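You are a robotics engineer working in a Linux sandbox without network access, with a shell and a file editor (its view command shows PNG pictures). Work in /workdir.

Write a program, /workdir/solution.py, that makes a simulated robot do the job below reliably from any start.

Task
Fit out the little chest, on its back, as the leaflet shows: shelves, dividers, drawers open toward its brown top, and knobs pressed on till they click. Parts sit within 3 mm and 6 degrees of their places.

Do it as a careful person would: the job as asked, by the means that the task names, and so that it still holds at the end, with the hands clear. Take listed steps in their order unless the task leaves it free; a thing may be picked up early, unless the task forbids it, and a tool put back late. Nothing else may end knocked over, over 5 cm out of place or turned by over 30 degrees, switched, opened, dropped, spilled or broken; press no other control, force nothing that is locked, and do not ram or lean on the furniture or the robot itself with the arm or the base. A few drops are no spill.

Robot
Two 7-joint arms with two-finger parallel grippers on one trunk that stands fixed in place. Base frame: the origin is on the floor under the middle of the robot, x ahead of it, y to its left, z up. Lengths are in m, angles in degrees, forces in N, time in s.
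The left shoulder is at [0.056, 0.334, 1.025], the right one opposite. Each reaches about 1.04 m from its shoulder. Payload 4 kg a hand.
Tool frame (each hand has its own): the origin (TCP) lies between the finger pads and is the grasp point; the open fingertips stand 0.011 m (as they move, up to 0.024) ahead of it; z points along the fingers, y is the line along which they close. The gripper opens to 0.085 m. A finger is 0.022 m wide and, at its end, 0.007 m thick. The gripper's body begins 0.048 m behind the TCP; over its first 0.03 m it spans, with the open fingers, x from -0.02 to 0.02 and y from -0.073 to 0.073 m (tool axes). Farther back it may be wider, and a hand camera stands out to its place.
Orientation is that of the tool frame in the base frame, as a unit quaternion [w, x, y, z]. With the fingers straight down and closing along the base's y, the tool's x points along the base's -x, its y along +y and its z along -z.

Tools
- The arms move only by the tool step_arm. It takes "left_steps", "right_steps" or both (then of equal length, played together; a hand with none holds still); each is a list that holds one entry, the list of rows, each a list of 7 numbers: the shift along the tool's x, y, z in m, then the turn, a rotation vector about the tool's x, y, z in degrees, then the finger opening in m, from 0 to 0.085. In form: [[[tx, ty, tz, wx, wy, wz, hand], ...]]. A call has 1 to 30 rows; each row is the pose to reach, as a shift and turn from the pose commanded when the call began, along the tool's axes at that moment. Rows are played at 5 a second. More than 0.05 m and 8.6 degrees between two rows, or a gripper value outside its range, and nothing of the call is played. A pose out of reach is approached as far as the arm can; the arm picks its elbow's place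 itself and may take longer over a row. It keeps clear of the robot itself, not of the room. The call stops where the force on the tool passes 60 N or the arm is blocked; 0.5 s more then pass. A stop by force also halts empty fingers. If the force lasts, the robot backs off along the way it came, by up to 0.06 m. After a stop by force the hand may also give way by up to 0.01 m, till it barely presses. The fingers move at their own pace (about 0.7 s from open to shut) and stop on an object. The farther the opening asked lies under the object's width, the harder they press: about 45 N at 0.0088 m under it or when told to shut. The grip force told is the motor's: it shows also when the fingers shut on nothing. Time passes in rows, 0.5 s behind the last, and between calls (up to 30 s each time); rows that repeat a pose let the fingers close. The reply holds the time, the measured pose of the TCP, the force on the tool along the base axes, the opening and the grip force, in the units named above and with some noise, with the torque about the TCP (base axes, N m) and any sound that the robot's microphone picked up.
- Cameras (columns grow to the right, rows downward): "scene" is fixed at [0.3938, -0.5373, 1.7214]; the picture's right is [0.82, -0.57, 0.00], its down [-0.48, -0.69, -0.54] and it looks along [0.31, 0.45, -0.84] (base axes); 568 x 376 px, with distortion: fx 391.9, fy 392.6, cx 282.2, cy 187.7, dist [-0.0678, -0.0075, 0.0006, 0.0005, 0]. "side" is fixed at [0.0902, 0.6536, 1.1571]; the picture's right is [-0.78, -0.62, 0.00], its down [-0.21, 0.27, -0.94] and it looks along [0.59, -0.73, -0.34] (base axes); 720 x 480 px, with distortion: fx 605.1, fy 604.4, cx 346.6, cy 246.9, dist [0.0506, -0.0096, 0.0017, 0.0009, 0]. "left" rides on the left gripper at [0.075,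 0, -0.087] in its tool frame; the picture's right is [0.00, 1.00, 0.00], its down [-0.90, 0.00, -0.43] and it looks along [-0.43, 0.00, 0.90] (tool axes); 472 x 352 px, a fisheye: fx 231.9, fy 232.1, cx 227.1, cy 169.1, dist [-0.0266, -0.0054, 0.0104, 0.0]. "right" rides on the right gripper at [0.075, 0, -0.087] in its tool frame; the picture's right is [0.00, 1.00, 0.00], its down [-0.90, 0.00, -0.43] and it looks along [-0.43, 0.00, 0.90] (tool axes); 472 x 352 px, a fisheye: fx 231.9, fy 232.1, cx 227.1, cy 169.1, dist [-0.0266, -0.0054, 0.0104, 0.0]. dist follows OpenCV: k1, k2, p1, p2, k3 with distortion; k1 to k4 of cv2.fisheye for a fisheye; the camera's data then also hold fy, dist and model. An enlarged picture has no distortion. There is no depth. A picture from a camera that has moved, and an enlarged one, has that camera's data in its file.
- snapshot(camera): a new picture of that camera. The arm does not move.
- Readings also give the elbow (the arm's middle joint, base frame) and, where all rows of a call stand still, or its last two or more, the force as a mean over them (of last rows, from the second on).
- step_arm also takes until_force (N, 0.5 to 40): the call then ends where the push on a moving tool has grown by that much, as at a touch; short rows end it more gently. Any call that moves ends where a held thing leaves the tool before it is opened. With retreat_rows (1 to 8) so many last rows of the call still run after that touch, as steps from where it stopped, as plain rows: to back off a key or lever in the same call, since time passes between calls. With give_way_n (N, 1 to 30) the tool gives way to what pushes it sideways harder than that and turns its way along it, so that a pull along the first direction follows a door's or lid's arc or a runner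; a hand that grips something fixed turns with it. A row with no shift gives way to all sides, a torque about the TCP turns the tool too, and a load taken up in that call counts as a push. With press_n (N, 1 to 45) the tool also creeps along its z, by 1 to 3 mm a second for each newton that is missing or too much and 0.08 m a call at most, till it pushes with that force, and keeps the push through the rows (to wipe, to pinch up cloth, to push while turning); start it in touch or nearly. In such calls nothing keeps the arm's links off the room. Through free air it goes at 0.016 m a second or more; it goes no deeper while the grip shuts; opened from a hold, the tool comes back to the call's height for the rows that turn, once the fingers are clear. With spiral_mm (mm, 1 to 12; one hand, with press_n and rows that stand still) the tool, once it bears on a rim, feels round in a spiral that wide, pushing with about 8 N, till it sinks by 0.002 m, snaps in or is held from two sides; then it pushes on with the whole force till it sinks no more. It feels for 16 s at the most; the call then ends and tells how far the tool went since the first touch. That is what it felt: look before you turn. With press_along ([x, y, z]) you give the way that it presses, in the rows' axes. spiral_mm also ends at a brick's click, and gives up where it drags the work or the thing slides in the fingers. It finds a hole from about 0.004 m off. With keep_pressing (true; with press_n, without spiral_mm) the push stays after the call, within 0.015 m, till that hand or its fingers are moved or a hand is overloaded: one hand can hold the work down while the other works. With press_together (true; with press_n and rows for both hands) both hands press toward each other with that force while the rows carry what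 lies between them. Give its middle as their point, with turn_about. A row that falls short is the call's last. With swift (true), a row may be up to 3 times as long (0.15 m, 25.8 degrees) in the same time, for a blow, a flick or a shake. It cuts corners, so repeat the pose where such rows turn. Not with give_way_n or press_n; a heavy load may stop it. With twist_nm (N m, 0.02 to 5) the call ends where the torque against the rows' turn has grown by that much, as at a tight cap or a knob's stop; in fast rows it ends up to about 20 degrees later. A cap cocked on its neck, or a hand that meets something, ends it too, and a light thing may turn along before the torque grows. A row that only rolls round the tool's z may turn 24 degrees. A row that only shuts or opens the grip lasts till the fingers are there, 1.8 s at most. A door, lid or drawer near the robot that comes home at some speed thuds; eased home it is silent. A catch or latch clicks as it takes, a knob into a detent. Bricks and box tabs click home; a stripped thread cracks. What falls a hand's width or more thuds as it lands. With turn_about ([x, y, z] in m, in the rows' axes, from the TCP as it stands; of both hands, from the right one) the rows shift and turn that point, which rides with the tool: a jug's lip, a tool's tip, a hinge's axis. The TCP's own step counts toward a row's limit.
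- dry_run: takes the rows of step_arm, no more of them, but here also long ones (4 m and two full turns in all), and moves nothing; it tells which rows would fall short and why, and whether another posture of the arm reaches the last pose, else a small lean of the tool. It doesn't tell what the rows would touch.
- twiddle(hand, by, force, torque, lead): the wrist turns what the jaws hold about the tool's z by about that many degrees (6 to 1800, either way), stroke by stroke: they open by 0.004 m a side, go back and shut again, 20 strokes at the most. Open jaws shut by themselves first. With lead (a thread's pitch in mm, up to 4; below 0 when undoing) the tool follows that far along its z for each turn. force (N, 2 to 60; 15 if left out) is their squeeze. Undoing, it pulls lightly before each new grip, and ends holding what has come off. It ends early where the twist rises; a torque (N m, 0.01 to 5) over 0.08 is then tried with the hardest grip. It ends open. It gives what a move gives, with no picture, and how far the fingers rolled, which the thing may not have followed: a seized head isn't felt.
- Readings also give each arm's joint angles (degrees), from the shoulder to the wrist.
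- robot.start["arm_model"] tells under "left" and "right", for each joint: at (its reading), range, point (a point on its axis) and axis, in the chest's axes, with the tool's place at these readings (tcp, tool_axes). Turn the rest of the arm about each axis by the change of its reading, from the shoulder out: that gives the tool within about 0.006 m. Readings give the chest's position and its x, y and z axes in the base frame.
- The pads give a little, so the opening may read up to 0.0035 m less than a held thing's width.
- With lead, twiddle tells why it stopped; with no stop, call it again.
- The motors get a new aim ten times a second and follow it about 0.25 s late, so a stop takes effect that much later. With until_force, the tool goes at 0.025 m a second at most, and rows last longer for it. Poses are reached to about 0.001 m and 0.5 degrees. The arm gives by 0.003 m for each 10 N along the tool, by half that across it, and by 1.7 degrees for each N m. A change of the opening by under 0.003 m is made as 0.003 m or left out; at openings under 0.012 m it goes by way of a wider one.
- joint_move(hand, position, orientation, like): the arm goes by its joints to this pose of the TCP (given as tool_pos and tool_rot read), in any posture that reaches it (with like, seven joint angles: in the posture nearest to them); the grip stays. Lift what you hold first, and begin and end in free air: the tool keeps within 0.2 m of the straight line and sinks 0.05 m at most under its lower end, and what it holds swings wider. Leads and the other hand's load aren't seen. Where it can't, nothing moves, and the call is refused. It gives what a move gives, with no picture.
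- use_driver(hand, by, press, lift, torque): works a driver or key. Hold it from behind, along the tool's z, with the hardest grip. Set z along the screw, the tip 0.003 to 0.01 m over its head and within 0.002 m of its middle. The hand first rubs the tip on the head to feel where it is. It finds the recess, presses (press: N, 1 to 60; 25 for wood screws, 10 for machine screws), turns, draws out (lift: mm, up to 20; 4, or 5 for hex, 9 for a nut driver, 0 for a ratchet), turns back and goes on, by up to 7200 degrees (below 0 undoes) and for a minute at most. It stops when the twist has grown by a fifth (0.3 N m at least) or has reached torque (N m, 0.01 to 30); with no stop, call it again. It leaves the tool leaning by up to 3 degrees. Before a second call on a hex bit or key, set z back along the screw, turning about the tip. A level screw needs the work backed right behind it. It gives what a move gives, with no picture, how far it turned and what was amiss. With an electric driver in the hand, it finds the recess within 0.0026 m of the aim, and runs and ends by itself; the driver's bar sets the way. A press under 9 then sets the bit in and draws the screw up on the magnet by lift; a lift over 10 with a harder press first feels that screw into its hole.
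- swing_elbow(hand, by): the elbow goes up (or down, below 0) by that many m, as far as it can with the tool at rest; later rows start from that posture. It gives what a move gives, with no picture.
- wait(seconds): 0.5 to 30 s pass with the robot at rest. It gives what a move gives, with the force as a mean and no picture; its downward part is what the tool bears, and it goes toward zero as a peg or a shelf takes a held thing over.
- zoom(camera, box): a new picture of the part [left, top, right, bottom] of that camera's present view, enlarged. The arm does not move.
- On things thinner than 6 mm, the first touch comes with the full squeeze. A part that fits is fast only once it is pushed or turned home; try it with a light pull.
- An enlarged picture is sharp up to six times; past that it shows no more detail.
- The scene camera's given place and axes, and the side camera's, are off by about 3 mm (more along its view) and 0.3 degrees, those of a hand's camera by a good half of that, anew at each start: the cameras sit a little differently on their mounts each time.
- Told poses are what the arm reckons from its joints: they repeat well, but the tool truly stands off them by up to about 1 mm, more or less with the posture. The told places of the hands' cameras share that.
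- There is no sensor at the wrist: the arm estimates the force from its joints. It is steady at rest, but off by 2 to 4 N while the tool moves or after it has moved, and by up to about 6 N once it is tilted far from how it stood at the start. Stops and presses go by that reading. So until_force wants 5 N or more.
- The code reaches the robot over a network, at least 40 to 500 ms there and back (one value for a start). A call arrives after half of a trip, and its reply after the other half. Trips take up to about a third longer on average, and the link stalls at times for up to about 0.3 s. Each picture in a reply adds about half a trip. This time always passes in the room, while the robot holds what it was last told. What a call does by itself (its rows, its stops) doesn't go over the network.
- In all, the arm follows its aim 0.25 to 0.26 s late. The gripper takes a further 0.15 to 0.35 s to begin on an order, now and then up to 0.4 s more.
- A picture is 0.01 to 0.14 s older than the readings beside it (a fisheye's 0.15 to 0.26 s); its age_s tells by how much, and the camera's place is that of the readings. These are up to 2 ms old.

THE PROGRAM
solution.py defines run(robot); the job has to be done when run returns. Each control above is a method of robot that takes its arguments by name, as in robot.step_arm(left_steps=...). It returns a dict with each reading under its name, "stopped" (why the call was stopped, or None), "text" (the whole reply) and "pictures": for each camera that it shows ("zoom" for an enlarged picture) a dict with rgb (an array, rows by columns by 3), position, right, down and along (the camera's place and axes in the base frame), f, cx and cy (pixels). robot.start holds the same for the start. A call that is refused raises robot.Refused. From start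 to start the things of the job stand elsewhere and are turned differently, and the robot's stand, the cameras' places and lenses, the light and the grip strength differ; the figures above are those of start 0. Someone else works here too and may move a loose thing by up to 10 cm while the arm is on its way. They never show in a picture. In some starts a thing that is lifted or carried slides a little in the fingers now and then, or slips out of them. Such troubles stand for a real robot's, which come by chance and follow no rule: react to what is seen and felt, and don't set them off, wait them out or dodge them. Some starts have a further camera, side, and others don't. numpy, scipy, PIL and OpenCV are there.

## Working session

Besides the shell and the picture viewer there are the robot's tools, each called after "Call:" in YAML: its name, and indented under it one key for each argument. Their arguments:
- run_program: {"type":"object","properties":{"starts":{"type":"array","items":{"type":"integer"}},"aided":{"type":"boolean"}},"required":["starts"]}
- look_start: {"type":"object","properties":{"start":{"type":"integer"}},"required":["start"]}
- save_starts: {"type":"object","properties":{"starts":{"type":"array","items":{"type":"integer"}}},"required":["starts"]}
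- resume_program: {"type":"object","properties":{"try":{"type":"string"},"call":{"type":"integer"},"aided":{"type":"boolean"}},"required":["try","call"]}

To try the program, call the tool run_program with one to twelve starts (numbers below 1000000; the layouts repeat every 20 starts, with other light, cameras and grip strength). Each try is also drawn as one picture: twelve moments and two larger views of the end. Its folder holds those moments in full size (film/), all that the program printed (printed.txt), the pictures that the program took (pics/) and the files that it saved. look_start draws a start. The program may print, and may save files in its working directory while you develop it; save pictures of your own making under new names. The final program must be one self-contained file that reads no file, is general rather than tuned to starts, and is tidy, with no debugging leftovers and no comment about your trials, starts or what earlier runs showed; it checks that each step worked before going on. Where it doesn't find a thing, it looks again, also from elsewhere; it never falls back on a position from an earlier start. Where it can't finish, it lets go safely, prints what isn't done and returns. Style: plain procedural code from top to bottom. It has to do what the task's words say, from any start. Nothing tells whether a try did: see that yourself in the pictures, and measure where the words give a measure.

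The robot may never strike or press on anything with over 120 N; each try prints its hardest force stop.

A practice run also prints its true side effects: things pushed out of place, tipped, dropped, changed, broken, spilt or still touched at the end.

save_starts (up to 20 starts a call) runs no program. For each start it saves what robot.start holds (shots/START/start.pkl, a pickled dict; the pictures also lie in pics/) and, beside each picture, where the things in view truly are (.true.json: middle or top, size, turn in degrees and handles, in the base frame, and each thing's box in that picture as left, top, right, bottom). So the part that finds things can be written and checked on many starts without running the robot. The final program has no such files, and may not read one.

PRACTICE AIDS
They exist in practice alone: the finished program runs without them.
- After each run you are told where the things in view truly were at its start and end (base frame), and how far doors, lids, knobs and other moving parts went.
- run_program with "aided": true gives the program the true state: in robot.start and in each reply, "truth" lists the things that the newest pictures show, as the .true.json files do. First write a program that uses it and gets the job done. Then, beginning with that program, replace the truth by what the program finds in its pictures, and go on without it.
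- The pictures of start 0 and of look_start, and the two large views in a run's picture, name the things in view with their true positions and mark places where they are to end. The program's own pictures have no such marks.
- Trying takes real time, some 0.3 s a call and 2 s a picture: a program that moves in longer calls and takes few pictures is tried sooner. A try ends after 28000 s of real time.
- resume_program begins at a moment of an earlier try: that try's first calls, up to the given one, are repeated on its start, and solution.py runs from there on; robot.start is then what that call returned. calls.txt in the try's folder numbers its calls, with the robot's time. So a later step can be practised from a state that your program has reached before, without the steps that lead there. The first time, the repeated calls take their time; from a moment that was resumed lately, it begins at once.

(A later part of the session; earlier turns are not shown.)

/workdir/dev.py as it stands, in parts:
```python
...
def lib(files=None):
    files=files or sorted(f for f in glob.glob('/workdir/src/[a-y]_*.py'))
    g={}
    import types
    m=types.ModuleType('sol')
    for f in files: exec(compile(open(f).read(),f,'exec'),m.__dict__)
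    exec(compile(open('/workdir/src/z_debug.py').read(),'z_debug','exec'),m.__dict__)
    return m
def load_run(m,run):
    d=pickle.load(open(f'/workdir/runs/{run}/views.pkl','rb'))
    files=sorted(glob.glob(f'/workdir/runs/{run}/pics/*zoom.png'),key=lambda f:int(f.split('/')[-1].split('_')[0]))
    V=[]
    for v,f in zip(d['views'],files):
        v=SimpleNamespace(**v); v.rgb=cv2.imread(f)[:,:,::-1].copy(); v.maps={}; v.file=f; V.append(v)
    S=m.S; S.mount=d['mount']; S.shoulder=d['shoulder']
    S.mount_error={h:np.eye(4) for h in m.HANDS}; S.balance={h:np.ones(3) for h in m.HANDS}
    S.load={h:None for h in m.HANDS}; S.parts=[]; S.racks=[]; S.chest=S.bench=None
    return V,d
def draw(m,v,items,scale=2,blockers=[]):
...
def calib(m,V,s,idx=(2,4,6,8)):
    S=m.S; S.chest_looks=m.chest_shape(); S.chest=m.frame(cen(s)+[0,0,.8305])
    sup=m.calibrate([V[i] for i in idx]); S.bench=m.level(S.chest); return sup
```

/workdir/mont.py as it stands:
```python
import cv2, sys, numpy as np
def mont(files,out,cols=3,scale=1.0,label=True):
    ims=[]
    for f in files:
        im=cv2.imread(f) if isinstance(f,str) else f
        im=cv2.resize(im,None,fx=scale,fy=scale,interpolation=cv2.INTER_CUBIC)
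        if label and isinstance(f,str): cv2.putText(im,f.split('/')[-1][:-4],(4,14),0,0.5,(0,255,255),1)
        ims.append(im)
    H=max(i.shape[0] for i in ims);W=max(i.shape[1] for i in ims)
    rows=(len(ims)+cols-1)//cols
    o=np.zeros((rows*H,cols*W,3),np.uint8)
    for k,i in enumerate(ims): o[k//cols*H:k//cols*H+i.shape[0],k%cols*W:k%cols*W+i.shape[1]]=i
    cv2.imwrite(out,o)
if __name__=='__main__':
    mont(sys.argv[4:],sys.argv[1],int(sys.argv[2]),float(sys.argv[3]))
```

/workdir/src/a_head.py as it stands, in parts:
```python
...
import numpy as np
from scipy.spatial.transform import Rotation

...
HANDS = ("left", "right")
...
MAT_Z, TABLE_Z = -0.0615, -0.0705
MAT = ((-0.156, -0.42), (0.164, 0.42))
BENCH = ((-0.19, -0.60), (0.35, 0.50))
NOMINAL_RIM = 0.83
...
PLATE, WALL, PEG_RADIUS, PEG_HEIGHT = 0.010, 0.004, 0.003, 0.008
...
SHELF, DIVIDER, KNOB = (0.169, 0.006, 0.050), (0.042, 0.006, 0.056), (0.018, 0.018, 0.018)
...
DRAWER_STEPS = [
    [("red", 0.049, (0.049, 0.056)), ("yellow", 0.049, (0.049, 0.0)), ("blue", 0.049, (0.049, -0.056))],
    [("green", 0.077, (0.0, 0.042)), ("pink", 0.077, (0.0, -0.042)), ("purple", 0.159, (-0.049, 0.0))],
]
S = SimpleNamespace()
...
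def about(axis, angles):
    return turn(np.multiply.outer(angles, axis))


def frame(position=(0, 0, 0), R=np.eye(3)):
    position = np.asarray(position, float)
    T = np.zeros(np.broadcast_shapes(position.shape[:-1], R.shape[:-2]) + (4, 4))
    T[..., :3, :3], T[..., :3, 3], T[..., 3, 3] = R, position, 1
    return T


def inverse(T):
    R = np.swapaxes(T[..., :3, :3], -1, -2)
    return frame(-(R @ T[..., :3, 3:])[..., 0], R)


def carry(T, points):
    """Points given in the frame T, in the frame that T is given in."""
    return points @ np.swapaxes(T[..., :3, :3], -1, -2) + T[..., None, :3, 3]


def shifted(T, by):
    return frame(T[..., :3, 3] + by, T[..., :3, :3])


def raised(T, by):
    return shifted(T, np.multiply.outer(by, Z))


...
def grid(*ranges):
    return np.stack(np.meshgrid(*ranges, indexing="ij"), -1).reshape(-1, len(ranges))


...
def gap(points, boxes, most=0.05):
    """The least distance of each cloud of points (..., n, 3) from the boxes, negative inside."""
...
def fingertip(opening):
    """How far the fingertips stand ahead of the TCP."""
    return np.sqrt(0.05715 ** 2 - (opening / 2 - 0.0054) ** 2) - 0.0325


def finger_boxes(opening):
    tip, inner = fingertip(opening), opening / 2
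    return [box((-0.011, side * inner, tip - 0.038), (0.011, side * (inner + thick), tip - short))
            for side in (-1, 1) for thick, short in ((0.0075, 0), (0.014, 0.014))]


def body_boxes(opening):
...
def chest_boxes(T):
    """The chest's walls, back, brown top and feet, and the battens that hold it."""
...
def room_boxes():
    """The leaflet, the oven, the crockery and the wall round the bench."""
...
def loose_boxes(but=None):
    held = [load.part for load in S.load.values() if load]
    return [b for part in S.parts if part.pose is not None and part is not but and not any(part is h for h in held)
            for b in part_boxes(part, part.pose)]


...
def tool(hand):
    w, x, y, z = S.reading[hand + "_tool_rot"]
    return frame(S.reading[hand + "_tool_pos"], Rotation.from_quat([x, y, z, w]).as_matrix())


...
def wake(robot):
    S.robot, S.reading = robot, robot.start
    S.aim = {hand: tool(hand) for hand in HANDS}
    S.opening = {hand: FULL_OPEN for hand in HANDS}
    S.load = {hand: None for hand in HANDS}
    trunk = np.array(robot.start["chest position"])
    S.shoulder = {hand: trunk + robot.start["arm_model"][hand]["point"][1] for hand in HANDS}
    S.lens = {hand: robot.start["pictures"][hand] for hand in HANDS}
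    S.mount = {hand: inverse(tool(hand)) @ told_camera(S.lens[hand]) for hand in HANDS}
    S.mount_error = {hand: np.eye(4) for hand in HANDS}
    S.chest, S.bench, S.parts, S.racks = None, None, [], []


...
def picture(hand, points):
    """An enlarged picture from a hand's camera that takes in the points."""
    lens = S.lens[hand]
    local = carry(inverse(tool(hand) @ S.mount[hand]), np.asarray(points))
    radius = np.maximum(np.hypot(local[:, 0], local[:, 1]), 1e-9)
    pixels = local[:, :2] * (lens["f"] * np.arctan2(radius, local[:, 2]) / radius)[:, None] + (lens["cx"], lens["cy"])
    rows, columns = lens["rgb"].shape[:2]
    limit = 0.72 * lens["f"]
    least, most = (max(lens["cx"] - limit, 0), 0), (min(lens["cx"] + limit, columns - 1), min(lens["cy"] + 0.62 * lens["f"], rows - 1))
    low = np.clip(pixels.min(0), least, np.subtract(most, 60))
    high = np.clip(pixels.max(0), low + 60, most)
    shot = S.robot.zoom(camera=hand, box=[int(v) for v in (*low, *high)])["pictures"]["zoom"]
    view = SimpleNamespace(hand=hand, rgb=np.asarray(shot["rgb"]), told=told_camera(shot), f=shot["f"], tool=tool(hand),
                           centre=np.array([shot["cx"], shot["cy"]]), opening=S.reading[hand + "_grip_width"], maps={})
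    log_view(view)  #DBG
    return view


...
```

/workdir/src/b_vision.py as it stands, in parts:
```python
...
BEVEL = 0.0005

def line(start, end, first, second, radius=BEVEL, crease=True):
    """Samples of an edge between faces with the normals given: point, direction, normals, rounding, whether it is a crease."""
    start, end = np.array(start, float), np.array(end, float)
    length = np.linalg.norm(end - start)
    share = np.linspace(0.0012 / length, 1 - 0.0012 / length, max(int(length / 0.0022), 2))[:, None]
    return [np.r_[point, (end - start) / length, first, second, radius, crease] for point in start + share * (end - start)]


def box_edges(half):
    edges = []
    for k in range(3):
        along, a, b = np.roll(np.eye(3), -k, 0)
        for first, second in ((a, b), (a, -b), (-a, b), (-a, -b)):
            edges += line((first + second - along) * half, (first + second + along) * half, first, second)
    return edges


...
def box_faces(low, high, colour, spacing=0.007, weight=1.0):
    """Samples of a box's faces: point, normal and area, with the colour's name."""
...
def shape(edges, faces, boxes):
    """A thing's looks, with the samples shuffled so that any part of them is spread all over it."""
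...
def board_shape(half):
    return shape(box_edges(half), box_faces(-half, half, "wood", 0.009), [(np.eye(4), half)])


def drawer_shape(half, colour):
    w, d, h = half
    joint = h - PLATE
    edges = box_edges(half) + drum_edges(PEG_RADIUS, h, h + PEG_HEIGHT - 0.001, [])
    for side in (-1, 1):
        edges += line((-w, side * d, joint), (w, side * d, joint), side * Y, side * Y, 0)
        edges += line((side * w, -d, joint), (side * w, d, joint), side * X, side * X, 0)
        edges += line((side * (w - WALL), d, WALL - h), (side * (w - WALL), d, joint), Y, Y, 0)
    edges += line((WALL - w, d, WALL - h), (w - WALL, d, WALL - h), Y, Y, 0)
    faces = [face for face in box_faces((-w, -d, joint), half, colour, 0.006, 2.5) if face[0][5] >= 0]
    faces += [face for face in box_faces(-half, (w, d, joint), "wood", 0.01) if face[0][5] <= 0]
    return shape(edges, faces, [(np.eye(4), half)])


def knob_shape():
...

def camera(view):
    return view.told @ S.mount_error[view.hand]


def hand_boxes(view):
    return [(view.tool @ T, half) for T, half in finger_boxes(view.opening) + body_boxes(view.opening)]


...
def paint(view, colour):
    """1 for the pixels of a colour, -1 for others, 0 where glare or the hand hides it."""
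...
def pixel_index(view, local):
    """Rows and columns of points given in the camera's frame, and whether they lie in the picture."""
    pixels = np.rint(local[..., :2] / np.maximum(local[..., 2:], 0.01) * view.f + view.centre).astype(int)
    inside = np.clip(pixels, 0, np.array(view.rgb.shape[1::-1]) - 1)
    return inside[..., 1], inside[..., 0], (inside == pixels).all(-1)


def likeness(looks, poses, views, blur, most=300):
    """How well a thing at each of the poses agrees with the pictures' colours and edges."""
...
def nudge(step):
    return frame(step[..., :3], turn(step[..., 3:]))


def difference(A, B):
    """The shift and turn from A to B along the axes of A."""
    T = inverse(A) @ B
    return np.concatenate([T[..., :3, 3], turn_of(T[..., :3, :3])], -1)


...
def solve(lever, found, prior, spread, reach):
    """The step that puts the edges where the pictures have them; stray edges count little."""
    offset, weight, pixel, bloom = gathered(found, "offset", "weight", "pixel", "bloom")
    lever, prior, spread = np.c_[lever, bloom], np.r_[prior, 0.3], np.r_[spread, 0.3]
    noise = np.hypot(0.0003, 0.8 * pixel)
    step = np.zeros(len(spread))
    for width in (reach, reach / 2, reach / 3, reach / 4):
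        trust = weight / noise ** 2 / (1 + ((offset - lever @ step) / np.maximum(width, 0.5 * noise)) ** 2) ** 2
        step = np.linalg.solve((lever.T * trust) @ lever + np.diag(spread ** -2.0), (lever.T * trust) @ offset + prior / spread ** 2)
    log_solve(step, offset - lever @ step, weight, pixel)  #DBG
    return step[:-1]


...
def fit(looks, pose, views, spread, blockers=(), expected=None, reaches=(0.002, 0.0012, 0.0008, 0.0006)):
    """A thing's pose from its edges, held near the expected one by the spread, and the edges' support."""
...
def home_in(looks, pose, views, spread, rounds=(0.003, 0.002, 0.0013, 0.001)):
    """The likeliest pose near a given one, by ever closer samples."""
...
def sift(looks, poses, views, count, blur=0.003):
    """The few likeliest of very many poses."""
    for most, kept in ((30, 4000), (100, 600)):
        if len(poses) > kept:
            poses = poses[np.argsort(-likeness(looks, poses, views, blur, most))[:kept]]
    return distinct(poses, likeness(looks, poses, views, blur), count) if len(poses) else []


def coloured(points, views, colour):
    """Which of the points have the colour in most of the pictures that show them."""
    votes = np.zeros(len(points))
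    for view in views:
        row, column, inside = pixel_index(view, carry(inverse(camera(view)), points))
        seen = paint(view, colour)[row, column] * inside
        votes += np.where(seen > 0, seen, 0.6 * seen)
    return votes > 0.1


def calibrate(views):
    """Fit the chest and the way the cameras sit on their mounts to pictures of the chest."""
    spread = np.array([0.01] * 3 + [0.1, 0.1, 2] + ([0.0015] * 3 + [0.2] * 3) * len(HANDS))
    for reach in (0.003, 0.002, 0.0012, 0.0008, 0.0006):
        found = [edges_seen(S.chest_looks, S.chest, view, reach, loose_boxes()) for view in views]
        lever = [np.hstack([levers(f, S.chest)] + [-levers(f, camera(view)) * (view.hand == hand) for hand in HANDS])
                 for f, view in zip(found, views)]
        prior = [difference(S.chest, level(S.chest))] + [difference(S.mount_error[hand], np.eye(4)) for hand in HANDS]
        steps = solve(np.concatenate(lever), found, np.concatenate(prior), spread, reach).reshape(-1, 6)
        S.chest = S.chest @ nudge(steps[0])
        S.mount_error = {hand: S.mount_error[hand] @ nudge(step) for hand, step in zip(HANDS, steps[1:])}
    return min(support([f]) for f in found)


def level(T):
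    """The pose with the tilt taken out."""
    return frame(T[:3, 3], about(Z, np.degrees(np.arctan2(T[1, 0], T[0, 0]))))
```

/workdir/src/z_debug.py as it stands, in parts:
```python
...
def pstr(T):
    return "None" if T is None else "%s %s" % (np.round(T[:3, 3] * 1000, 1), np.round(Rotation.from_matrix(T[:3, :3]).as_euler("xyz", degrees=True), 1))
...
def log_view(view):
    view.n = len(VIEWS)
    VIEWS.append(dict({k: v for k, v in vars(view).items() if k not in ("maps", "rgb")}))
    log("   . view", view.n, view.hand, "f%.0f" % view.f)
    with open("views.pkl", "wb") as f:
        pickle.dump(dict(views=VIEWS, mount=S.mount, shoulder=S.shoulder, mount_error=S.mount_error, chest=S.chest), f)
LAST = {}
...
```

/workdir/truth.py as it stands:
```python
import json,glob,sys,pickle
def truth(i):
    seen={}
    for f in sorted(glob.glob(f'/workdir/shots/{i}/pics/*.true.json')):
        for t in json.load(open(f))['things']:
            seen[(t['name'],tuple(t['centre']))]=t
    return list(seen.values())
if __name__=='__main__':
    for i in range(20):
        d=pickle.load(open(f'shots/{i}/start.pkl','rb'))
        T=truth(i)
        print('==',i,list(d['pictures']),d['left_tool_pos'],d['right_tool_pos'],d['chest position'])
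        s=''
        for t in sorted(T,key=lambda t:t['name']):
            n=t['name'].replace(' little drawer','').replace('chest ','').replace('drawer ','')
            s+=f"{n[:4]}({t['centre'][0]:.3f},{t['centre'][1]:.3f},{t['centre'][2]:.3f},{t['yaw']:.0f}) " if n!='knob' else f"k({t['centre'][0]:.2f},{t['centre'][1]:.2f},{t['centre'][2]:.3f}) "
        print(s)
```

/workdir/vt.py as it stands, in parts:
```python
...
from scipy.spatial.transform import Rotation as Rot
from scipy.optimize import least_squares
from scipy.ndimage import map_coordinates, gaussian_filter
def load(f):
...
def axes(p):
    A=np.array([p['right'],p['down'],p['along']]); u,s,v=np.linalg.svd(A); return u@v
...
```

```bash
cd /workdir && python3 - <<'EOF'
s=open('src/b_vision.py').read()
i=s.index('def calibrate(views)'); j=s.index('def level(T)')
s=s[:i]+'''def calibrate(views):
    """Fit the chest, and how the cameras sit on their mounts, to pictures of the chest; False if too few show it."""
    sightings = []
    for view in views:
        spread = (0.003, 0.003, 0.003, 0.4, 0.4, 0.5)
        pose, backing = fit(S.chest_looks, home_in(S.chest_looks, S.chest, [view], spread), [view], spread)
        if backing > 0.45:
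            sightings.append((view, inverse(camera(view)) @ pose))

    def misfit(steps):
        chest, errors = S.chest @ nudge(steps[:6]), dict(zip(HANDS, nudge(steps[6:].reshape(2, 6))))
        seen = [difference(chest, view.told @ errors[view.hand] @ pose) for view, pose in sightings]
        return np.r_[np.ravel(np.divide(seen, [0.0003] * 2 + [0.0005] + [0.1] * 2 + [0.05])),
                     difference(level(chest), chest) / 0.03, steps[6:] / np.tile([0.0015] * 3 + [0.2] * 3, 2)]

    if len(sightings) < len(views):
        return False
    steps = least_squares(misfit, np.zeros(18), x_scale=np.tile([0.001] * 3 + [0.1] * 3, 3)).x
    S.chest, S.mount_error = S.chest @ nudge(steps[:6]), dict(zip(HANDS, nudge(steps[6:].reshape(2, 6))))
    return True


'''+s[j:]
s=s.replace('''    for width in (reach, reach / 2, reach / 3, reach / 4):
        trust = weight / noise ** 2 / (1 + ((offset - lever @ step) / np.maximum(width, 0.5 * noise)) ** 2) ** 2
''','''    for width in reach * np.array([2, 1, 0.7, 0.5, 0.4]):
        trust = weight / noise ** 2 / (1 + ((offset - lever @ step) / np.maximum(width, 0.5 * noise)) ** 2)
''')
s=s.replace('radius=BEVEL, crease=True','radius=0.0, crease=True').replace('(first + second + along) * half, first, second)','(first + second + along) * half, first, second, BEVEL)')
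s=s.replace('side * Y, side * Y, 0)','side * Y, side * Y)').replace('side * X, side * X, 0)','side * X, side * X)').replace('Y, Y, 0)','Y, Y)')
open('src/b_vision.py','w').write(s)
s=open('src/a_head.py').read()
s=s.replace('from scipy.spatial','from scipy.optimize import least_squares\nfrom scipy.spatial')
open('src/a_head.py','w').write(s)
EOF
cat > /tmp/t.py <<'EOF'
import sys; sys.path.insert(0,'/workdir')
from dev import *
m=lib(); S=m.S
for s in (17,16,11,12):
    V,d=load_run(m,f'006_start{s}')
    sup=calib(m,V,s)
    print(s,sup,m.pstr(S.chest),'|',m.pstr(S.mount_error['left']),m.pstr(S.mount_error['right']))
    for i in (1,2,4,6,8):
        p,sup=m.fit(S.chest_looks,S.chest,[V[i]],(.002,.002,.002,.3,.3,.3)); print('     ',i,'%.2f'%sup,np.round(m.difference(S.chest,p)*[1e3,1e3,1e3,1,1,1],2),'%.3f'%(np.median(abs(m.LAST['res']))*1000),'bloom %.2f'%m.LAST['step'][-1])
EOF
python3 /tmp/t.py
```

```text
17 True [629.8 -99.7 828.9] [-0.  0. -0.] | [-0.2  0.  -0.1] [ 0.1 -0.1  0. ] [-1.6 -0.5 -3.4] [ 0.1 -0.  -0.1]
      1 0.95 [ 0.85 -1.48  0.05 -0.04  0.03 -0.01] 0.126 bloom 0.30
      2 0.96 [ 0.1  -0.74 -0.17  0.03  0.04 -0.  ] 0.071 bloom 0.30
      4 0.97 [ 0.56 -0.46  0.36  0.    0.06  0.01] 0.065 bloom 0.30
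      6 0.95 [-0.59  0.51 -0.1  -0.05  0.08 -0.02] 0.036 bloom 0.21
      8 0.95 [-0.07  0.69 -0.1   0.02  0.12  0.01] 0.036 bloom 0.18
16 True [ 580.3 -100.3  827.3] [-0.  0. -0.] | [-0.1 -1.7  2.5] [-0.  -0.  -0.2] [0.4 0.  1. ] [-0.2  0.1  0.3]
      1 0.92 [-0.82 -1.86  0.15 -0.17  0.18 -0.09] 0.250 bloom 0.30
      2 0.92 [-0.65 -0.21 -0.15  0.04  0.14 -0.01] 0.147 bloom 0.32
      4 0.94 [-0.33 -0.58  0.05 -0.11  0.1   0.  ] 0.101 bloom 0.63
      6 0.97 [ 0.33  0.6  -0.04 -0.08  0.02  0.  ] 0.047 bloom 0.30
      8 0.96 [0.64 0.18 0.16 0.06 0.03 0.01] 0.071 bloom 0.30
11 True [680.   50.6 829.9] [ 0.   0.  -0.2] | [ 0.  -0.2  1.5] [-0.1  0.1 -0.2] [-0.6 -0.1  2. ] [-0.   0.2  0. ]
      1 0.85 [-0.2  -1.58 -0.41 -0.03 -0.03 -0.06] 0.161 bloom 0.60
      2 0.84 [-0.9  -0.57  0.08  0.11 -0.05 -0.02] 0.082 bloom 0.69
      4 0.95 [-0.19 -1.02 -0.57  0.08  0.04  0.  ] 0.040 bloom 0.45
      6 0.96 [ 0.08  1.1  -0.23  0.11  0.08  0.03] 0.036 bloom 0.19
      8 0.95 [ 1.    0.49  0.71  0.2  -0.03 -0.02] 0.038 bloom 0.17
12 True [630.2  -0.1 830.5] [ 0.  -0.   0.2] | [ 0.6  0.5 -1.7] [ 0.1  0.  -0.1] [ 0.6 -0.9 -2.4] [0.1 0.1 0.1]
      1 0.98 [-0.46  1.58 -0.18  0.04  0.01 -0.05] 0.072 bloom 0.32
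      2 0.97 [ 0.04  1.22 -0.07  0.06 -0.02  0.  ] 0.034 bloom 0.28
      4 0.98 [-1.03  0.68 -0.33  0.02  0.03 -0.  ] 0.045 bloom 0.36
      6 0.95 [ 1.06 -0.64  0.32  0.04 -0.05  0.02] 0.108 bloom 0.30
      8 0.95 [-0.08 -1.27  0.08  0.03 -0.   -0.01] 0.106 bloom 0.30
```

```bash
cd /workdir && cat > /tmp/t.py <<'EOF'
import sys; sys.path.insert(0,'/workdir')
from dev import *
m=lib(); S=m.S; X,Y,Z=np.eye(3)
def fingers(opening):
    tip,inner=m.fingertip(opening),opening/2; e=[]
    for s in(-1,1):
        y=s*inner
        e+=m.line((-.011,y,tip),(.011,y,tip),Z,-s*Y)
        e+=m.line((.011,y,tip),(.011,y+s*.0065,tip),Z,X)
        e+=m.line((-.011,y,tip),(-.011,y,tip-.03),-X,-s*Y)
        e+=m.line((.011,y,tip),(.011,y,tip-.03),X,-s*Y)
    return m.shape(e,m.box_faces((0,0,0),(.01,.01,.01),'wood'),[])
hb=m.hand_boxes; ims=[]
for s in (17,16,11,12):
    V,d=load_run(m,f'006_start{s}')
    for i in (1,3,5,0,7,9):
        v=V[i]; m.hand_boxes=lambda v:[]
        L=fingers(.085)
        p,sup=m.fit(L,v.tool,[v],(.003,.003,.003,.1,.1,.1),reaches=(.003,.002,.0012,.0008,.0006))
        print(s,v.hand,i,'f%d'%v.f,v.opening,'%.2f'%sup,np.round(m.difference(v.tool,p)*[1e3,1e3,1e3,1,1,1],2),'%.3f'%(np.median(abs(m.LAST['res']))*1000))
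        if i in(3,) : ims.append(draw(m,v,[(L,p)],3)[900:])
mont(ims[:3],'v/a.png',1)
EOF
python3 /tmp/t.py
```

```text
17 left 1 f245 0.0851 0.60 [ 1.91 -0.63  1.16  0.   -0.   -0.  ] 0.230
17 left 3 f260 0.0851 0.60 [ 1.78  0.2   1.07 -0.   -0.    0.  ] 0.136
17 left 5 f260 0.0851 0.59 [ 1.66  0.2   1.05  0.   -0.   -0.  ] 0.175
17 right 0 f235 0.0851 0.65 [ 0.15  2.31  2.38 -0.    0.   -0.01] 0.130
17 right 7 f225 0.0851 0.60 [ 0.71  0.28  3.15 -0.   -0.   -0.  ] 0.171
17 right 9 f210 0.0851 0.59 [ 0.32  0.69  3.92  0.   -0.   -0.01] 0.167
16 left 1 f243 0.0851 0.69 [ 1.86 -0.41 -0.53 -0.   -0.    0.  ] 0.293
16 left 3 f260 0.0851 0.61 [ 0.8  -0.21 -0.84 -0.01 -0.    0.  ] 0.322
16 left 5 f243 0.0851 0.63 [ 1.41 -0.07 -0.43 -0.   -0.   -0.01] 0.196
16 right 0 f235 0.0851 0.58 [ 1.59  0.79  2.74  0.02 -0.   -0.01] 0.262
16 right 7 f225 0.0851 0.61 [ 3.09 -0.8   2.61  0.01 -0.    0.  ] 0.230
16 right 9 f210 0.0851 0.56 [ 2.57 -1.22  2.42  0.01 -0.   -0.01] 0.300
11 left 1 f243 0.0853 0.64 [ 2.98 -0.9  -1.28 -0.   -0.    0.  ] 0.225
11 left 3 f254 0.0853 0.60 [ 2.62 -0.15 -1.61 -0.01 -0.    0.01] 0.264
11 left 5 f261 0.0853 0.64 [ 2.95 -0.29 -1.27 -0.01 -0.    0.01] 0.299
11 right 0 f218 0.0853 0.72 [ 2.01  0.79 -0.4  -0.    0.01 -0.01] 0.104
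11 right 7 f224 0.0853 0.52 [ 2.34 -0.7  -0.87  0.01 -0.   -0.01] 0.320
11 right 9 f210 0.0853 0.58 [ 1.44 -0.62 -0.57  0.01 -0.   -0.01] 0.229
12 left 1 f243 0.0853 0.84 [-0.13  0.2   0.72  0.01 -0.01 -0.01] 0.049
12 left 3 f252 0.0853 0.57 [ 2.42 -0.4   1.59 -0.01 -0.    0.01] 0.153
12 left 5 f260 0.0853 0.63 [ 1.99 -0.58  1.25 -0.01 -0.    0.  ] 0.115
12 right 0 f218 0.0853 0.61 [-1.9  -0.55  0.99  0.01 -0.   -0.01] 0.304
12 right 7 f225 0.0853 0.63 [ 0.59 -0.08  2.28  0.01 -0.   -0.  ] 0.377
12 right 9 f209 0.0853 0.71 [ 0.14 -0.65  1.43 -0.02  0.   -0.  ] 0.170
```

View /workdir/v/a.png

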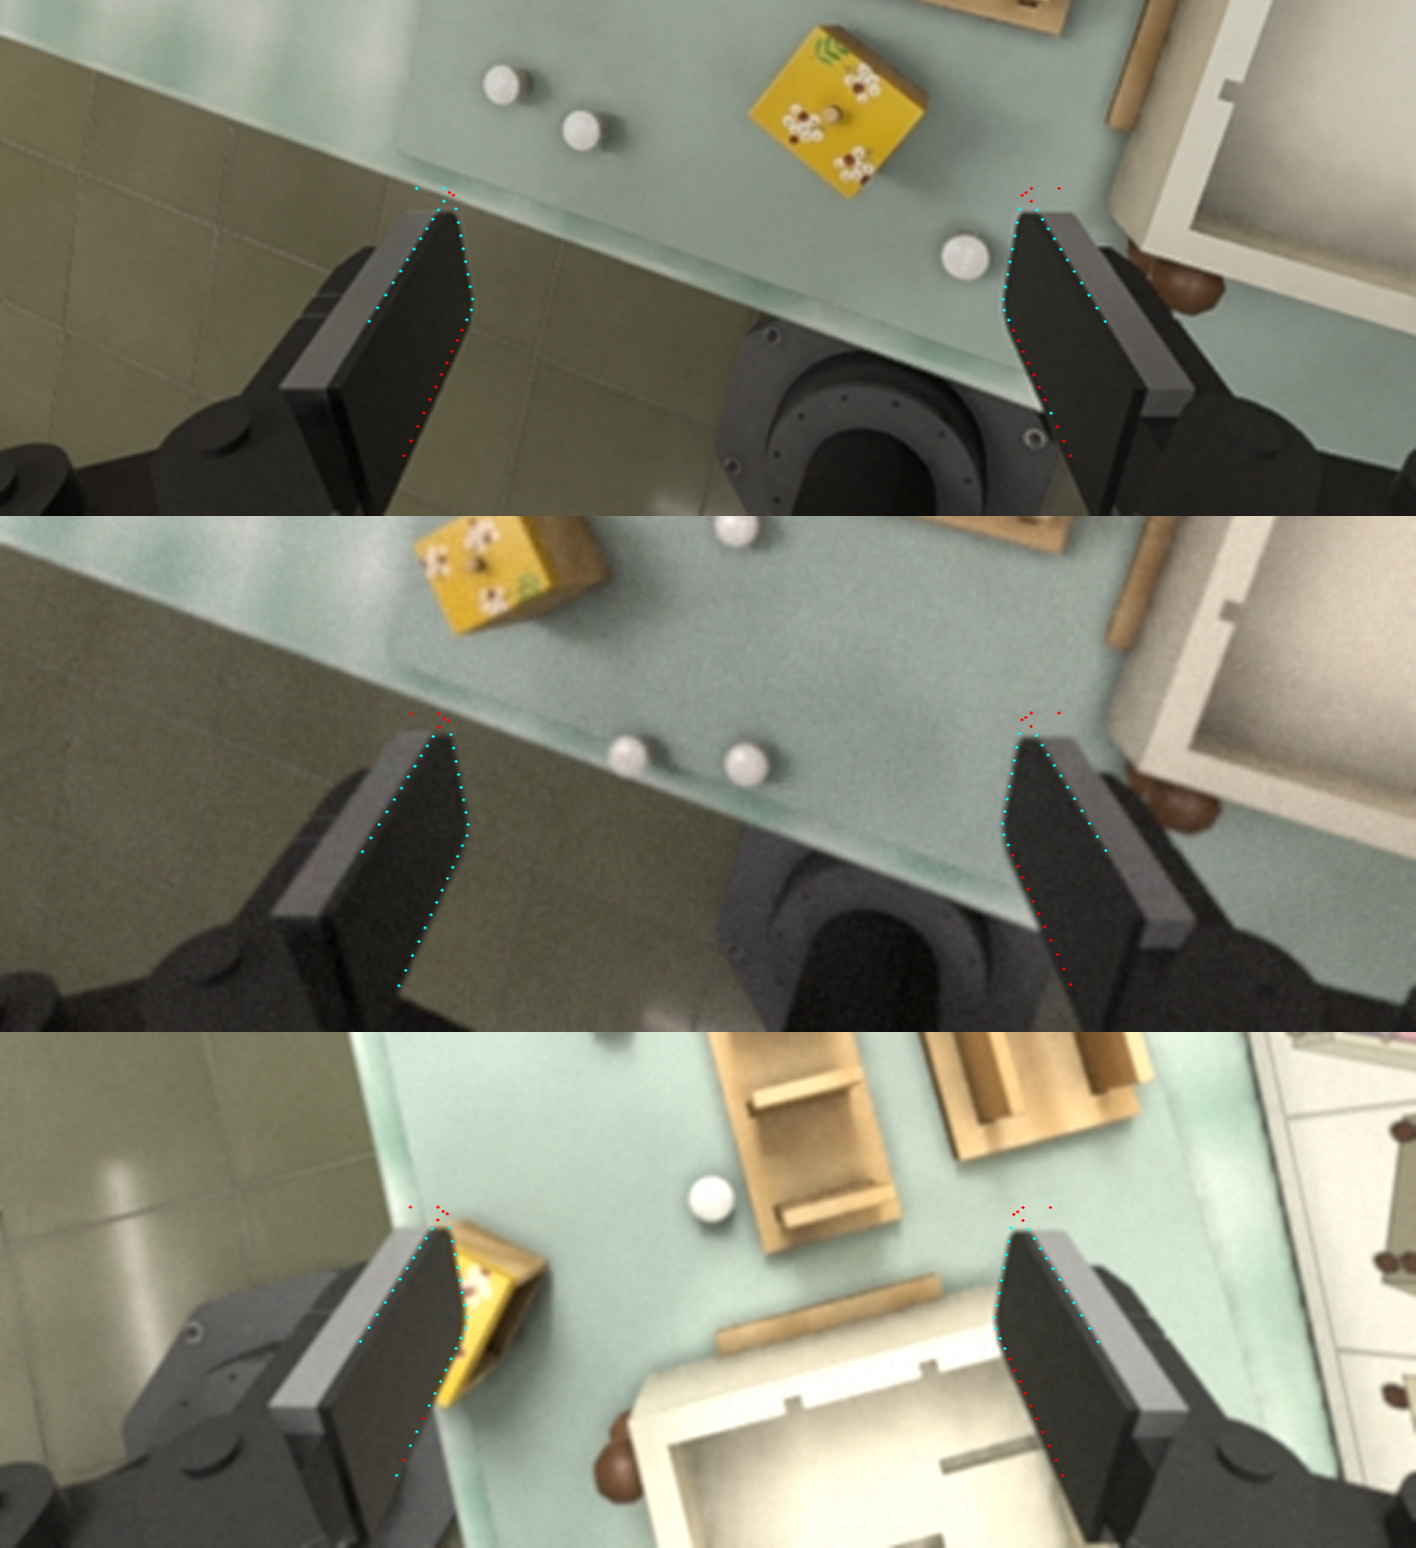

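```bash
cd /workdir && python3 - <<'EOF'
s=open('src/b_vision.py').read()
i=s.index('def calibrate(views)')
s=s[:i].rstrip()+'\n'
s=s.replace('''def camera(view):
    return view.told @ S.mount_error[view.hand]
''','''def camera(view):
    return shifted(view.told, S.arm_error[view.hand]) @ S.mount_error[view.hand]
''')
s=s.replace('''    return [(view.tool @ T, half) for T, half in finger_boxes(view.opening) + body_boxes(view.opening)]''',
'''    hand = shifted(view.told, S.arm_error[view.hand]) @ inverse(S.mount[view.hand])
    return [(hand @ T, half) for T, half in finger_boxes(view.opening) + body_boxes(view.opening)]''')
i=s.index('def coloured(')
s=s[:i]+'''def coloured(points, views, colour):
    """In how many of the pictures each point has the colour."""
    count = np.zeros(len(points))
    for view in views:
        row, column, inside = pixel_index(view, carry(inverse(camera(view)), points))
        count += inside & (paint(view, colour)[row, column] > 0.5)
    return count
'''
open('src/b_vision.py','w').write(s)
s=open('src/a_head.py').read()
s=s.replace('''    return frame(S.reading[hand + "_tool_pos"], Rotation''','''    return frame(S.arm_error[hand] + S.reading[hand + "_tool_pos"], Rotation''')
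s=s.replace('''    S.robot, S.reading = robot, robot.start
''','''    S.robot, S.reading = robot, robot.start
    S.arm_error = {hand: np.zeros(3) for hand in HANDS}
''')
s=s.replace(''', f=shot["f"], tool=tool(hand),''',''', f=shot["f"],''')
s=s.replace('''def raised(T, by):''','''def level(T):
    """The pose with the tilt taken out."""
    return frame(T[:3, 3], about(Z, np.degrees(np.arctan2(T[1, 0], T[0, 0]))))


def raised(T, by):''')
open('src/a_head.py','w').write(s)
s=open('dev.py').read()
s=s.replace("S.balance={h:np.ones(3) for h in m.HANDS}","S.arm_error={h:np.zeros(3) for h in m.HANDS}")
open('dev.py','w').write(s)
s=open('src/z_debug.py').read()
s=s.replace("mount_error=S.mount_error,","mount_error=S.mount_error, arm_error=S.arm_error,")
open('src/z_debug.py','w').write(s)
EOF
cat > src/c_find.py <<'EOF'


# ---------------------------------------------------------------- finding the chest and the parts

STANCES = {"upright": np.eye(3), "open up": about(X, 90), "open down": about(X, -90),
           "on one end": about(Y, 90), "on the other end": about(Y, -90), "upside down": about(X, 180)}


def spot_chest(view):
    """The chest's pose in a picture, or None."""
    points = grid(np.arange(0.35, 0.95, 0.006), np.arange(-0.5, 0.5, 0.006), [NOMINAL_RIM])
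    pattern = grid((-0.045, 0, 0.045), (-0.045, 0, 0.045), [0])
    points = points[sum(coloured(points + shift, [view], "white") for shift in pattern) > 5]
    poses = frame(points[:, None], about(Z, np.arange(0, 360, 5))).reshape(-1, 4, 4)
    best, spread = (2.2, None), (0.005, 0.005, 0.005, 0.3, 0.3, 2.5)
    for pose in sift(S.chest_looks, poses, [view], 5, 0.004):
        pose, backing = fit(S.chest_looks, home_in(S.chest_looks, pose, [view], spread), [view], spread)
        merit = backing + likeness(S.chest_looks, pose[None], [view], 0.001)[0]
        if backing > 0.45 and merit > best[0]:
            best = merit, pose
    return best[1]


def calibrate(views):
    """Fit the chest, how the cameras sit on their mounts and how the arms differ, to pictures of the chest."""
    sightings = []
    for view in views:
        spread = (0.003, 0.003, 0.003, 0.4, 0.4, 0.5)
        pose, backing = fit(S.chest_looks, home_in(S.chest_looks, S.chest, [view], spread), [view], spread)
        if backing > 0.45:
            sightings.append((view, inverse(camera(view)) @ pose))
    if len(sightings) < len(views):
        return False

    def unpack(steps):
        return S.chest @ nudge(steps[:6]), dict(zip(HANDS, nudge(steps[6:18].reshape(2, 6)))), dict(zip(HANDS, (steps[18:], -steps[18:])))

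    def misfit(steps):
        chest, mounts, arms = unpack(steps)
        seen = [difference(chest, shifted(view.told, arms[view.hand]) @ mounts[view.hand] @ pose) for view, pose in sightings]
        return np.r_[np.ravel(np.divide(seen, [0.0003] * 3 + [0.1] * 3)), difference(level(chest), chest) / 0.03,
                     steps[6:18] / np.tile([0.0015] * 3 + [0.2] * 3, 2), steps[18:] / 0.0006]

    S.chest, S.mount_error, S.arm_error = unpack(least_squares(misfit, np.zeros(21), x_scale="jac").x)
    S.bench = frame(S.chest[:3, 3], about(Z, 90 * np.round(np.degrees(np.arctan2(S.chest[1, 0], S.chest[0, 0])) / 90)))
    return True


def new_part(name):
    widths = {colour: width for step in DRAWER_STEPS for colour, width, _ in step}
    size = {"shelf": SHELF, "divider": DIVIDER, "knob": KNOB}.get(name) or (widths[name], 0.042, 0.060)
    half = np.array(size) / 2
    looks = drawer_shape(half, name) if name in widths else knob_shape() if name == "knob" else board_shape(half)
    return SimpleNamespace(name=name, kind="drawer" if name in widths else name, half=half, looks=looks,
                           pose=None, placed=False, openness=0.0)


def ground(points):
    """The height of the mat or the table under the points."""
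    local = carry(inverse(S.bench), points)[:, :2]
    return S.bench[2, 3] + np.where(((local > MAT[0]) & (local < MAT[1])).all(1), MAT_Z, TABLE_Z)


def guesses(part, views, stances, near=None):
    """Resting poses on the bench at which the pictures show the part's colour."""
    spacing = 0.003 if part.kind != "drawer" else 0.004
    spots = carry(S.bench, grid(*[np.arange(a, b, spacing) for a, b in zip(*BENCH)], [0]))
    if near:
        spots = spots[np.linalg.norm(spots[:, :2] - near[0][:2], axis=1) < near[1]]
    spots[:, 2] = ground(spots)
    colour = {"knob": "white", "drawer": part.name}.get(part.kind, "wood")
    mark = Z * (part.half[2] - PLATE / 2) * (part.kind == "drawer")
    walls = chest_boxes(S.chest) + room_boxes() + loose_boxes(part)
    poses = []
    for R in (STANCES[name] for name in stances):
        height = np.abs(R[2]) @ part.half
        tops = spots + 2 * height * Z
        middles = (spots + height * Z)[coloured(tops, views, colour) >= (1 if part.kind == "drawer" else min(2, len(views)))]
        middles = middles[gap(middles[:, None], walls) > 0.002]
        if part.kind == "knob":
            yaws = np.arange(0, 360, 30) if abs(R[2, 2]) < 0.5 else np.zeros(1)
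        else:
            yaws = np.arange(0, 360 if part.kind == "drawer" else 180, np.degrees(0.005 / np.linalg.norm(part.half[:2])))
        turns = about(Z, yaws) @ R
        poses.append(frame(middles[:, None] - turns @ mark * (1, 1, 0), turns).reshape(-1, 4, 4))
    return poses


def leeway(part, pose):
    """How far a part that rests somewhere may differ from a guess, along its own axes."""
    turning = np.degrees(0.003 / np.linalg.norm(part.half[:2]))
    leaning = {"drawer": 7.0, "knob": 4.0}.get(part.kind, 1.5)
    up = np.abs(pose[2, :3])
    return np.r_[np.full(3, 0.003), up * turning + (1 - up) * leaning]


def settle(part, pose, views):
    """Improve a guess at a part's pose, and tell its merit."""
    others = chest_boxes(S.chest) + loose_boxes(part)
    spread = leeway(part, pose)
    pose = home_in(part.looks, pose, views, spread)
    pose, backing = fit(part.looks, pose, views, 1.5 * spread, others)
    return pose, backing, likeness(part.looks, pose[None], views, 0.001)[0]
EOF
cat > /tmp/t.py <<'EOF'
import sys; sys.path.insert(0,'/workdir')
from dev import *
m=lib(); S=m.S
for s in map(int,sys.argv[1:]):
    V,d=load_run(m,f'006_start{s}'); calib(m,V,s); T=truth(s)
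    print('start',s,m.pstr(S.chest),S.arm_error['left']*1000)
    vs=[V[i] for i in (0,1,3,5,7,9)]
    for name,st,cnt in [(c,list(m.STANCES)[:5],1) for c in ('red','yellow','blue','green','pink','purple')]+[('shelf',['upright'],2),('divider',['upright'],3),('knob',['upright','open up'],6)]:
        t=time.time(); part=m.new_part(name); res=[]
        G=m.guesses(part,vs,st); t1=time.time()-t
        for stn,g in zip(st,G):
            for p in m.sift(part.looks,g,vs,cnt*2+1):
                res.append(m.settle(part,p,vs)+(stn,))
        res.sort(key=lambda r:-r[1]-r[2])
        print(name,[len(g) for g in G],'%.1fs %.1fs'%(t1,time.time()-t))
        k=0
        for p,b,l,stn in res[:cnt*2+2]:
            tt=[x for x in T if name in x['name']]; c=p[:3,3]+(p[:3,2]*.004 if part.kind=='drawer' else 0)
            x=min(tt,key=lambda x:np.linalg.norm(c-x['centre']))
            print('    %.2f %.2f'%(b,l),stn,m.pstr(p),'err',np.round((c-x['centre'])*1000,1),x['yaw'],x['tilt'])
            if k<cnt and m.gap(p[None,:3,3],m.loose_boxes())>0:
                q=m.new_part(name); q.pose=p; S.parts.append(q); k+=1
    mont([draw(m,v,[(q.looks,q.pose) for q in S.parts],1.3) for v in vs],f'v/p{s}.png',3)
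EOF
python3 /tmp/t.py 16
```

```text
start 16 [ 580.1 -100.3  829. ] [-0.  0. -0.] [ 0.66748262  0.44068854 -0.17320413]
red [6806, 5412, 5412, 5781, 5781] 0.2s 5.8s
    0.90 0.25 open up [ 572.3 -580.4  780.1] [ 89.8   0.4 -14. ] err [ 1.4  0.7 -0.9] -14.0 90
    0.89 0.25 open up [ 572.3 -580.4  780. ] [ 89.8   0.4 -14. ] err [ 1.4  0.7 -1. ] -14.0 90
    0.89 0.25 open up [ 572.3 -580.4  780. ] [ 89.8   0.4 -14. ] err [ 1.4  0.7 -1. ] -14.0 90
    0.88 0.20 open down [ 572.4 -580.5  780. ] [-89.5  -0.3 166.1] err [ 1.4  0.6 -1. ] -14.0 90
yellow [3772, 4674, 4674, 4182, 4182] 0.1s 5.1s
    0.71 0.16 upright [496.3 242.2 797.8] [ -1.2  -1.  -48.9] err [ 0.3 -0.7 -1.2] -48.0 0
    0.66 0.19 upright [496.2 242.  797.7] [  1.7   1.  131.3] err [ 0.2 -0.8 -1.3] -48.0 0
    0.55 0.17 on one end [493.8 245.  802.3] [151.3  85.1 -78.2] err [-4.8  5.  -1. ] -48.0 0
    0.45 0.14 on the other end [494.5 246.2 797.5] [170.5 -83.  140.4] err [-4.1  6.2 -5.9] -48.0 0
blue [8487, 11439, 11439, 9389, 9389] 0.1s 5.8s
    0.72 0.56 upright [ 615.  -270.5  798.5] [-0.4  0.3  0.4] err [ 0.  -0.4 -0.5] 0.0 0
    0.68 0.54 upright [ 615.1 -270.6  798.5] [   0.7   -0.4 -179.7] err [ 0.1 -0.6 -0.5] 0.0 0
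    0.53 0.46 upright [ 612.4 -269.6  795.2] [ 1.2 -8.7 88.1] err [-2.5 -0.2 -3.8] 0.0 0
    0.48 0.07 on the other end [ 614.1 -270.3  793.9] [  4.1 -87.4 175.8] err [ 3.1 -0.3 -8.9] 0.0 0
green [14728, 18256, 18256, 16576, 16576] 0.1s 6.8s
    0.79 0.36 upright [ 447.  -498.2  797.7] [  0.8  -0.1 -28. ] err [ 0.9 -0.2 -1.3] -28.0 0
    0.79 0.36 upright [ 447.  -498.2  797.7] [  0.8  -0.2 -28. ] err [ 0.9 -0.2 -1.3] -28.0 0
    0.82 0.32 upright [ 446.9 -498.3  797.7] [ -0.6   0.2 152.1] err [ 0.9 -0.3 -1.3] -28.0 0
    0.45 0.03 open down [ 442.8 -505.5  787.9] [-83.8  -0.4 151.5] err [ -5.1 -11.  -14.7] -28.0 0
pink [19096, 25256, 25256, 27440, 27440] 0.1s 7.8s
    0.76 0.55 upright [ 520.5 -285.6  798.1] [  0.5  -0.2 -89.1] err [ 0.5 -0.6 -0.9] -90.0 0
    0.76 0.55 upright [ 520.5 -285.6  798.1] [  0.5  -0.2 -89.1] err [ 0.5 -0.5 -0.9] -90.0 0
    0.77 0.54 upright [ 520.4 -285.5  798.2] [-0.2  0.1 90.9] err [ 0.4 -0.4 -0.8] -90.0 0
    0.49 0.18 on one end [ 520.2 -288.5  801.3] [ -2.8  69.9 -91.8] err [ 0.3 -7.3 -0.3] -90.0 0
purple [68848, 79768, 79768, 95472, 95472] 0.1s 16.6s
    0.77 0.77 upright [ 752.4 -353.7  797. ] [ 0.5  0.4 61.6] err [ 0.4 -0.7 -2. ] -118.0 0
    0.77 0.77 upright [ 752.4 -353.7  797. ] [ 0.5  0.4 61.7] err [ 0.4 -0.7 -2. ] -118.0 0
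    0.72 0.75 upright [ 753.7 -352.1  796.1] [ 0.4 -0.1 61.9] err [ 1.8  0.9 -2.9] -118.0 0
    0.39 0.21 open up [ 758.7 -360.3  779.6] [77.4  4.2 60.9] err [ 10.1  -9.2 -22.5] -118.0 0
shelf [177336] 0.0s 6.8s
    0.80 0.60 upright [716.3 144.3 794.8] [-6.4  0.1 89.9] err [ 1.3 -0.7  0.8] -90.0 0
    0.80 0.60 upright [716.3 144.3 794.8] [-6.4  0.  89.9] err [ 1.3 -0.7  0.8] -90.0 0
    0.81 0.51 upright [665.7 144.7 794.9] [-4.1  0.  90. ] err [ 0.7 -0.3  0.9] -90.0 0
    0.47 0.48 upright [708.5 144.8 792.2] [ 1.6 -0.6 90.3] err [-6.5 -0.2 -1.8] -90.0 0
    0.46 0.47 upright [707.  130.8 794. ] [ 2.5 -0.2 90.1] err [ -8.  -14.2   0. ] -90.0 0
divider [41804] 0.0s 2.6s
    0.68 0.30 upright [590.4 135.  796. ] [ 0.3 -0.8 -0.4] err [ 0.4  0.  -1. ] -90.0 0
    0.40 0.41 upright [715.2  80.7 787.8] [ 1.   1.  90.3] err [125.2  -9.3  -9.2] -90.0 0
    0.47 0.30 upright [ 493.8 -112.3  795.3] [ 4.4  0.2 88.9] err [ -96.2 -157.3   -1.7] -90.0 0
    0.45 0.26 upright [ 493.5 -103.6  797.6] [ 5.1 -0.6 90.2] err [ -96.5 -148.6    0.6] -90.0 0
    0.42 0.28 upright [493.6 -97.2 794.7] [ 4.6  0.4 89.3] err [ -96.4 -142.2   -2.3] -90.0 0
    0.36 0.33 upright [706.8  68.  794.9] [ 3.1  4.1 77.6] err [116.8 -22.   -2.1] -90.0 0
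    0.36 0.32 upright [705.8  90.1 794.5] [-0.1 -1.1 90.6] err [115.8   0.1  -2.5] -90.0 0
knob [4643, 55716] 0.1s 5.8s
    0.66 0.63 upright [ 651.9 -383.8  776.2] [-2.8  4.4 -2.3] err [-0.1 -0.8 -1.8] 11.0 0
    0.75 0.50 upright [537.3 157.5 777.4] [ 5.9  0.9 -2.1] err [-79.7 -53.5  -0.6] -133.0 0
    0.71 0.52 upright [437.2 124.9 777.3] [ 3.3  9.5 11.4] err [-0.8 -0.1 -0.7] 118.0 0
    0.68 0.51 upright [618.  212.1 779. ] [ 13.2 -10.    4.4] err [1.  1.1 1. ] -133.0 0
    0.69 0.47 upright [ 662.5 -509.5  776.7] [ 5.1 -4.5 -7.3] err [ 1.5  0.5 -1.3] 67.0 0
    0.49 0.62 open up [ 785.  -180.1  763.6] [ 116.3   -1.7 -101.8] err [133.  202.9 -14.4] 11.0 0
    0.65 0.46 upright [422.1 178.6 778.2] [ 8.8 10.9  9.4] err [-0.9  0.6  0.2] -77.0 0
    0.41 0.45 upright [ 784.1 -200.5  763.1] [ 6.   8.4 -2. ] err [132.1 182.5 -14.9] 11.0 0
    0.26 0.58 open up [ 794.1 -160.4  765.2] [85.8  1.4 82.9] err [142.1 222.6 -12.8] 11.0 0
    0.29 0.55 open up [ 790.8 -158.4  764.4] [  88.6   -1.6 -102.3] err [138.8 224.6 -13.6] 11.0 0
    0.30 0.54 open up [ 793.5 -139.3  767. ] [ 90.2  -1.1 -90.2] err [141.5 243.7 -11. ] 11.0 0
    0.28 0.55 open up [ 790.7 -158.2  764.8] [ 88.5  -1.1 -98.9] err [138.7 224.8 -13.2] 11.0 0
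    0.30 0.54 open up [ 783.5 -181.8  766.7] [85.3  2.9 79.7] err [131.5 201.2 -11.3] 11.0 0
    0.29 0.54 open up [ 793.6 -139.4  770.3] [90.1  2.1 98.1] err [141.6 243.6  -7.7] 11.0 0
```

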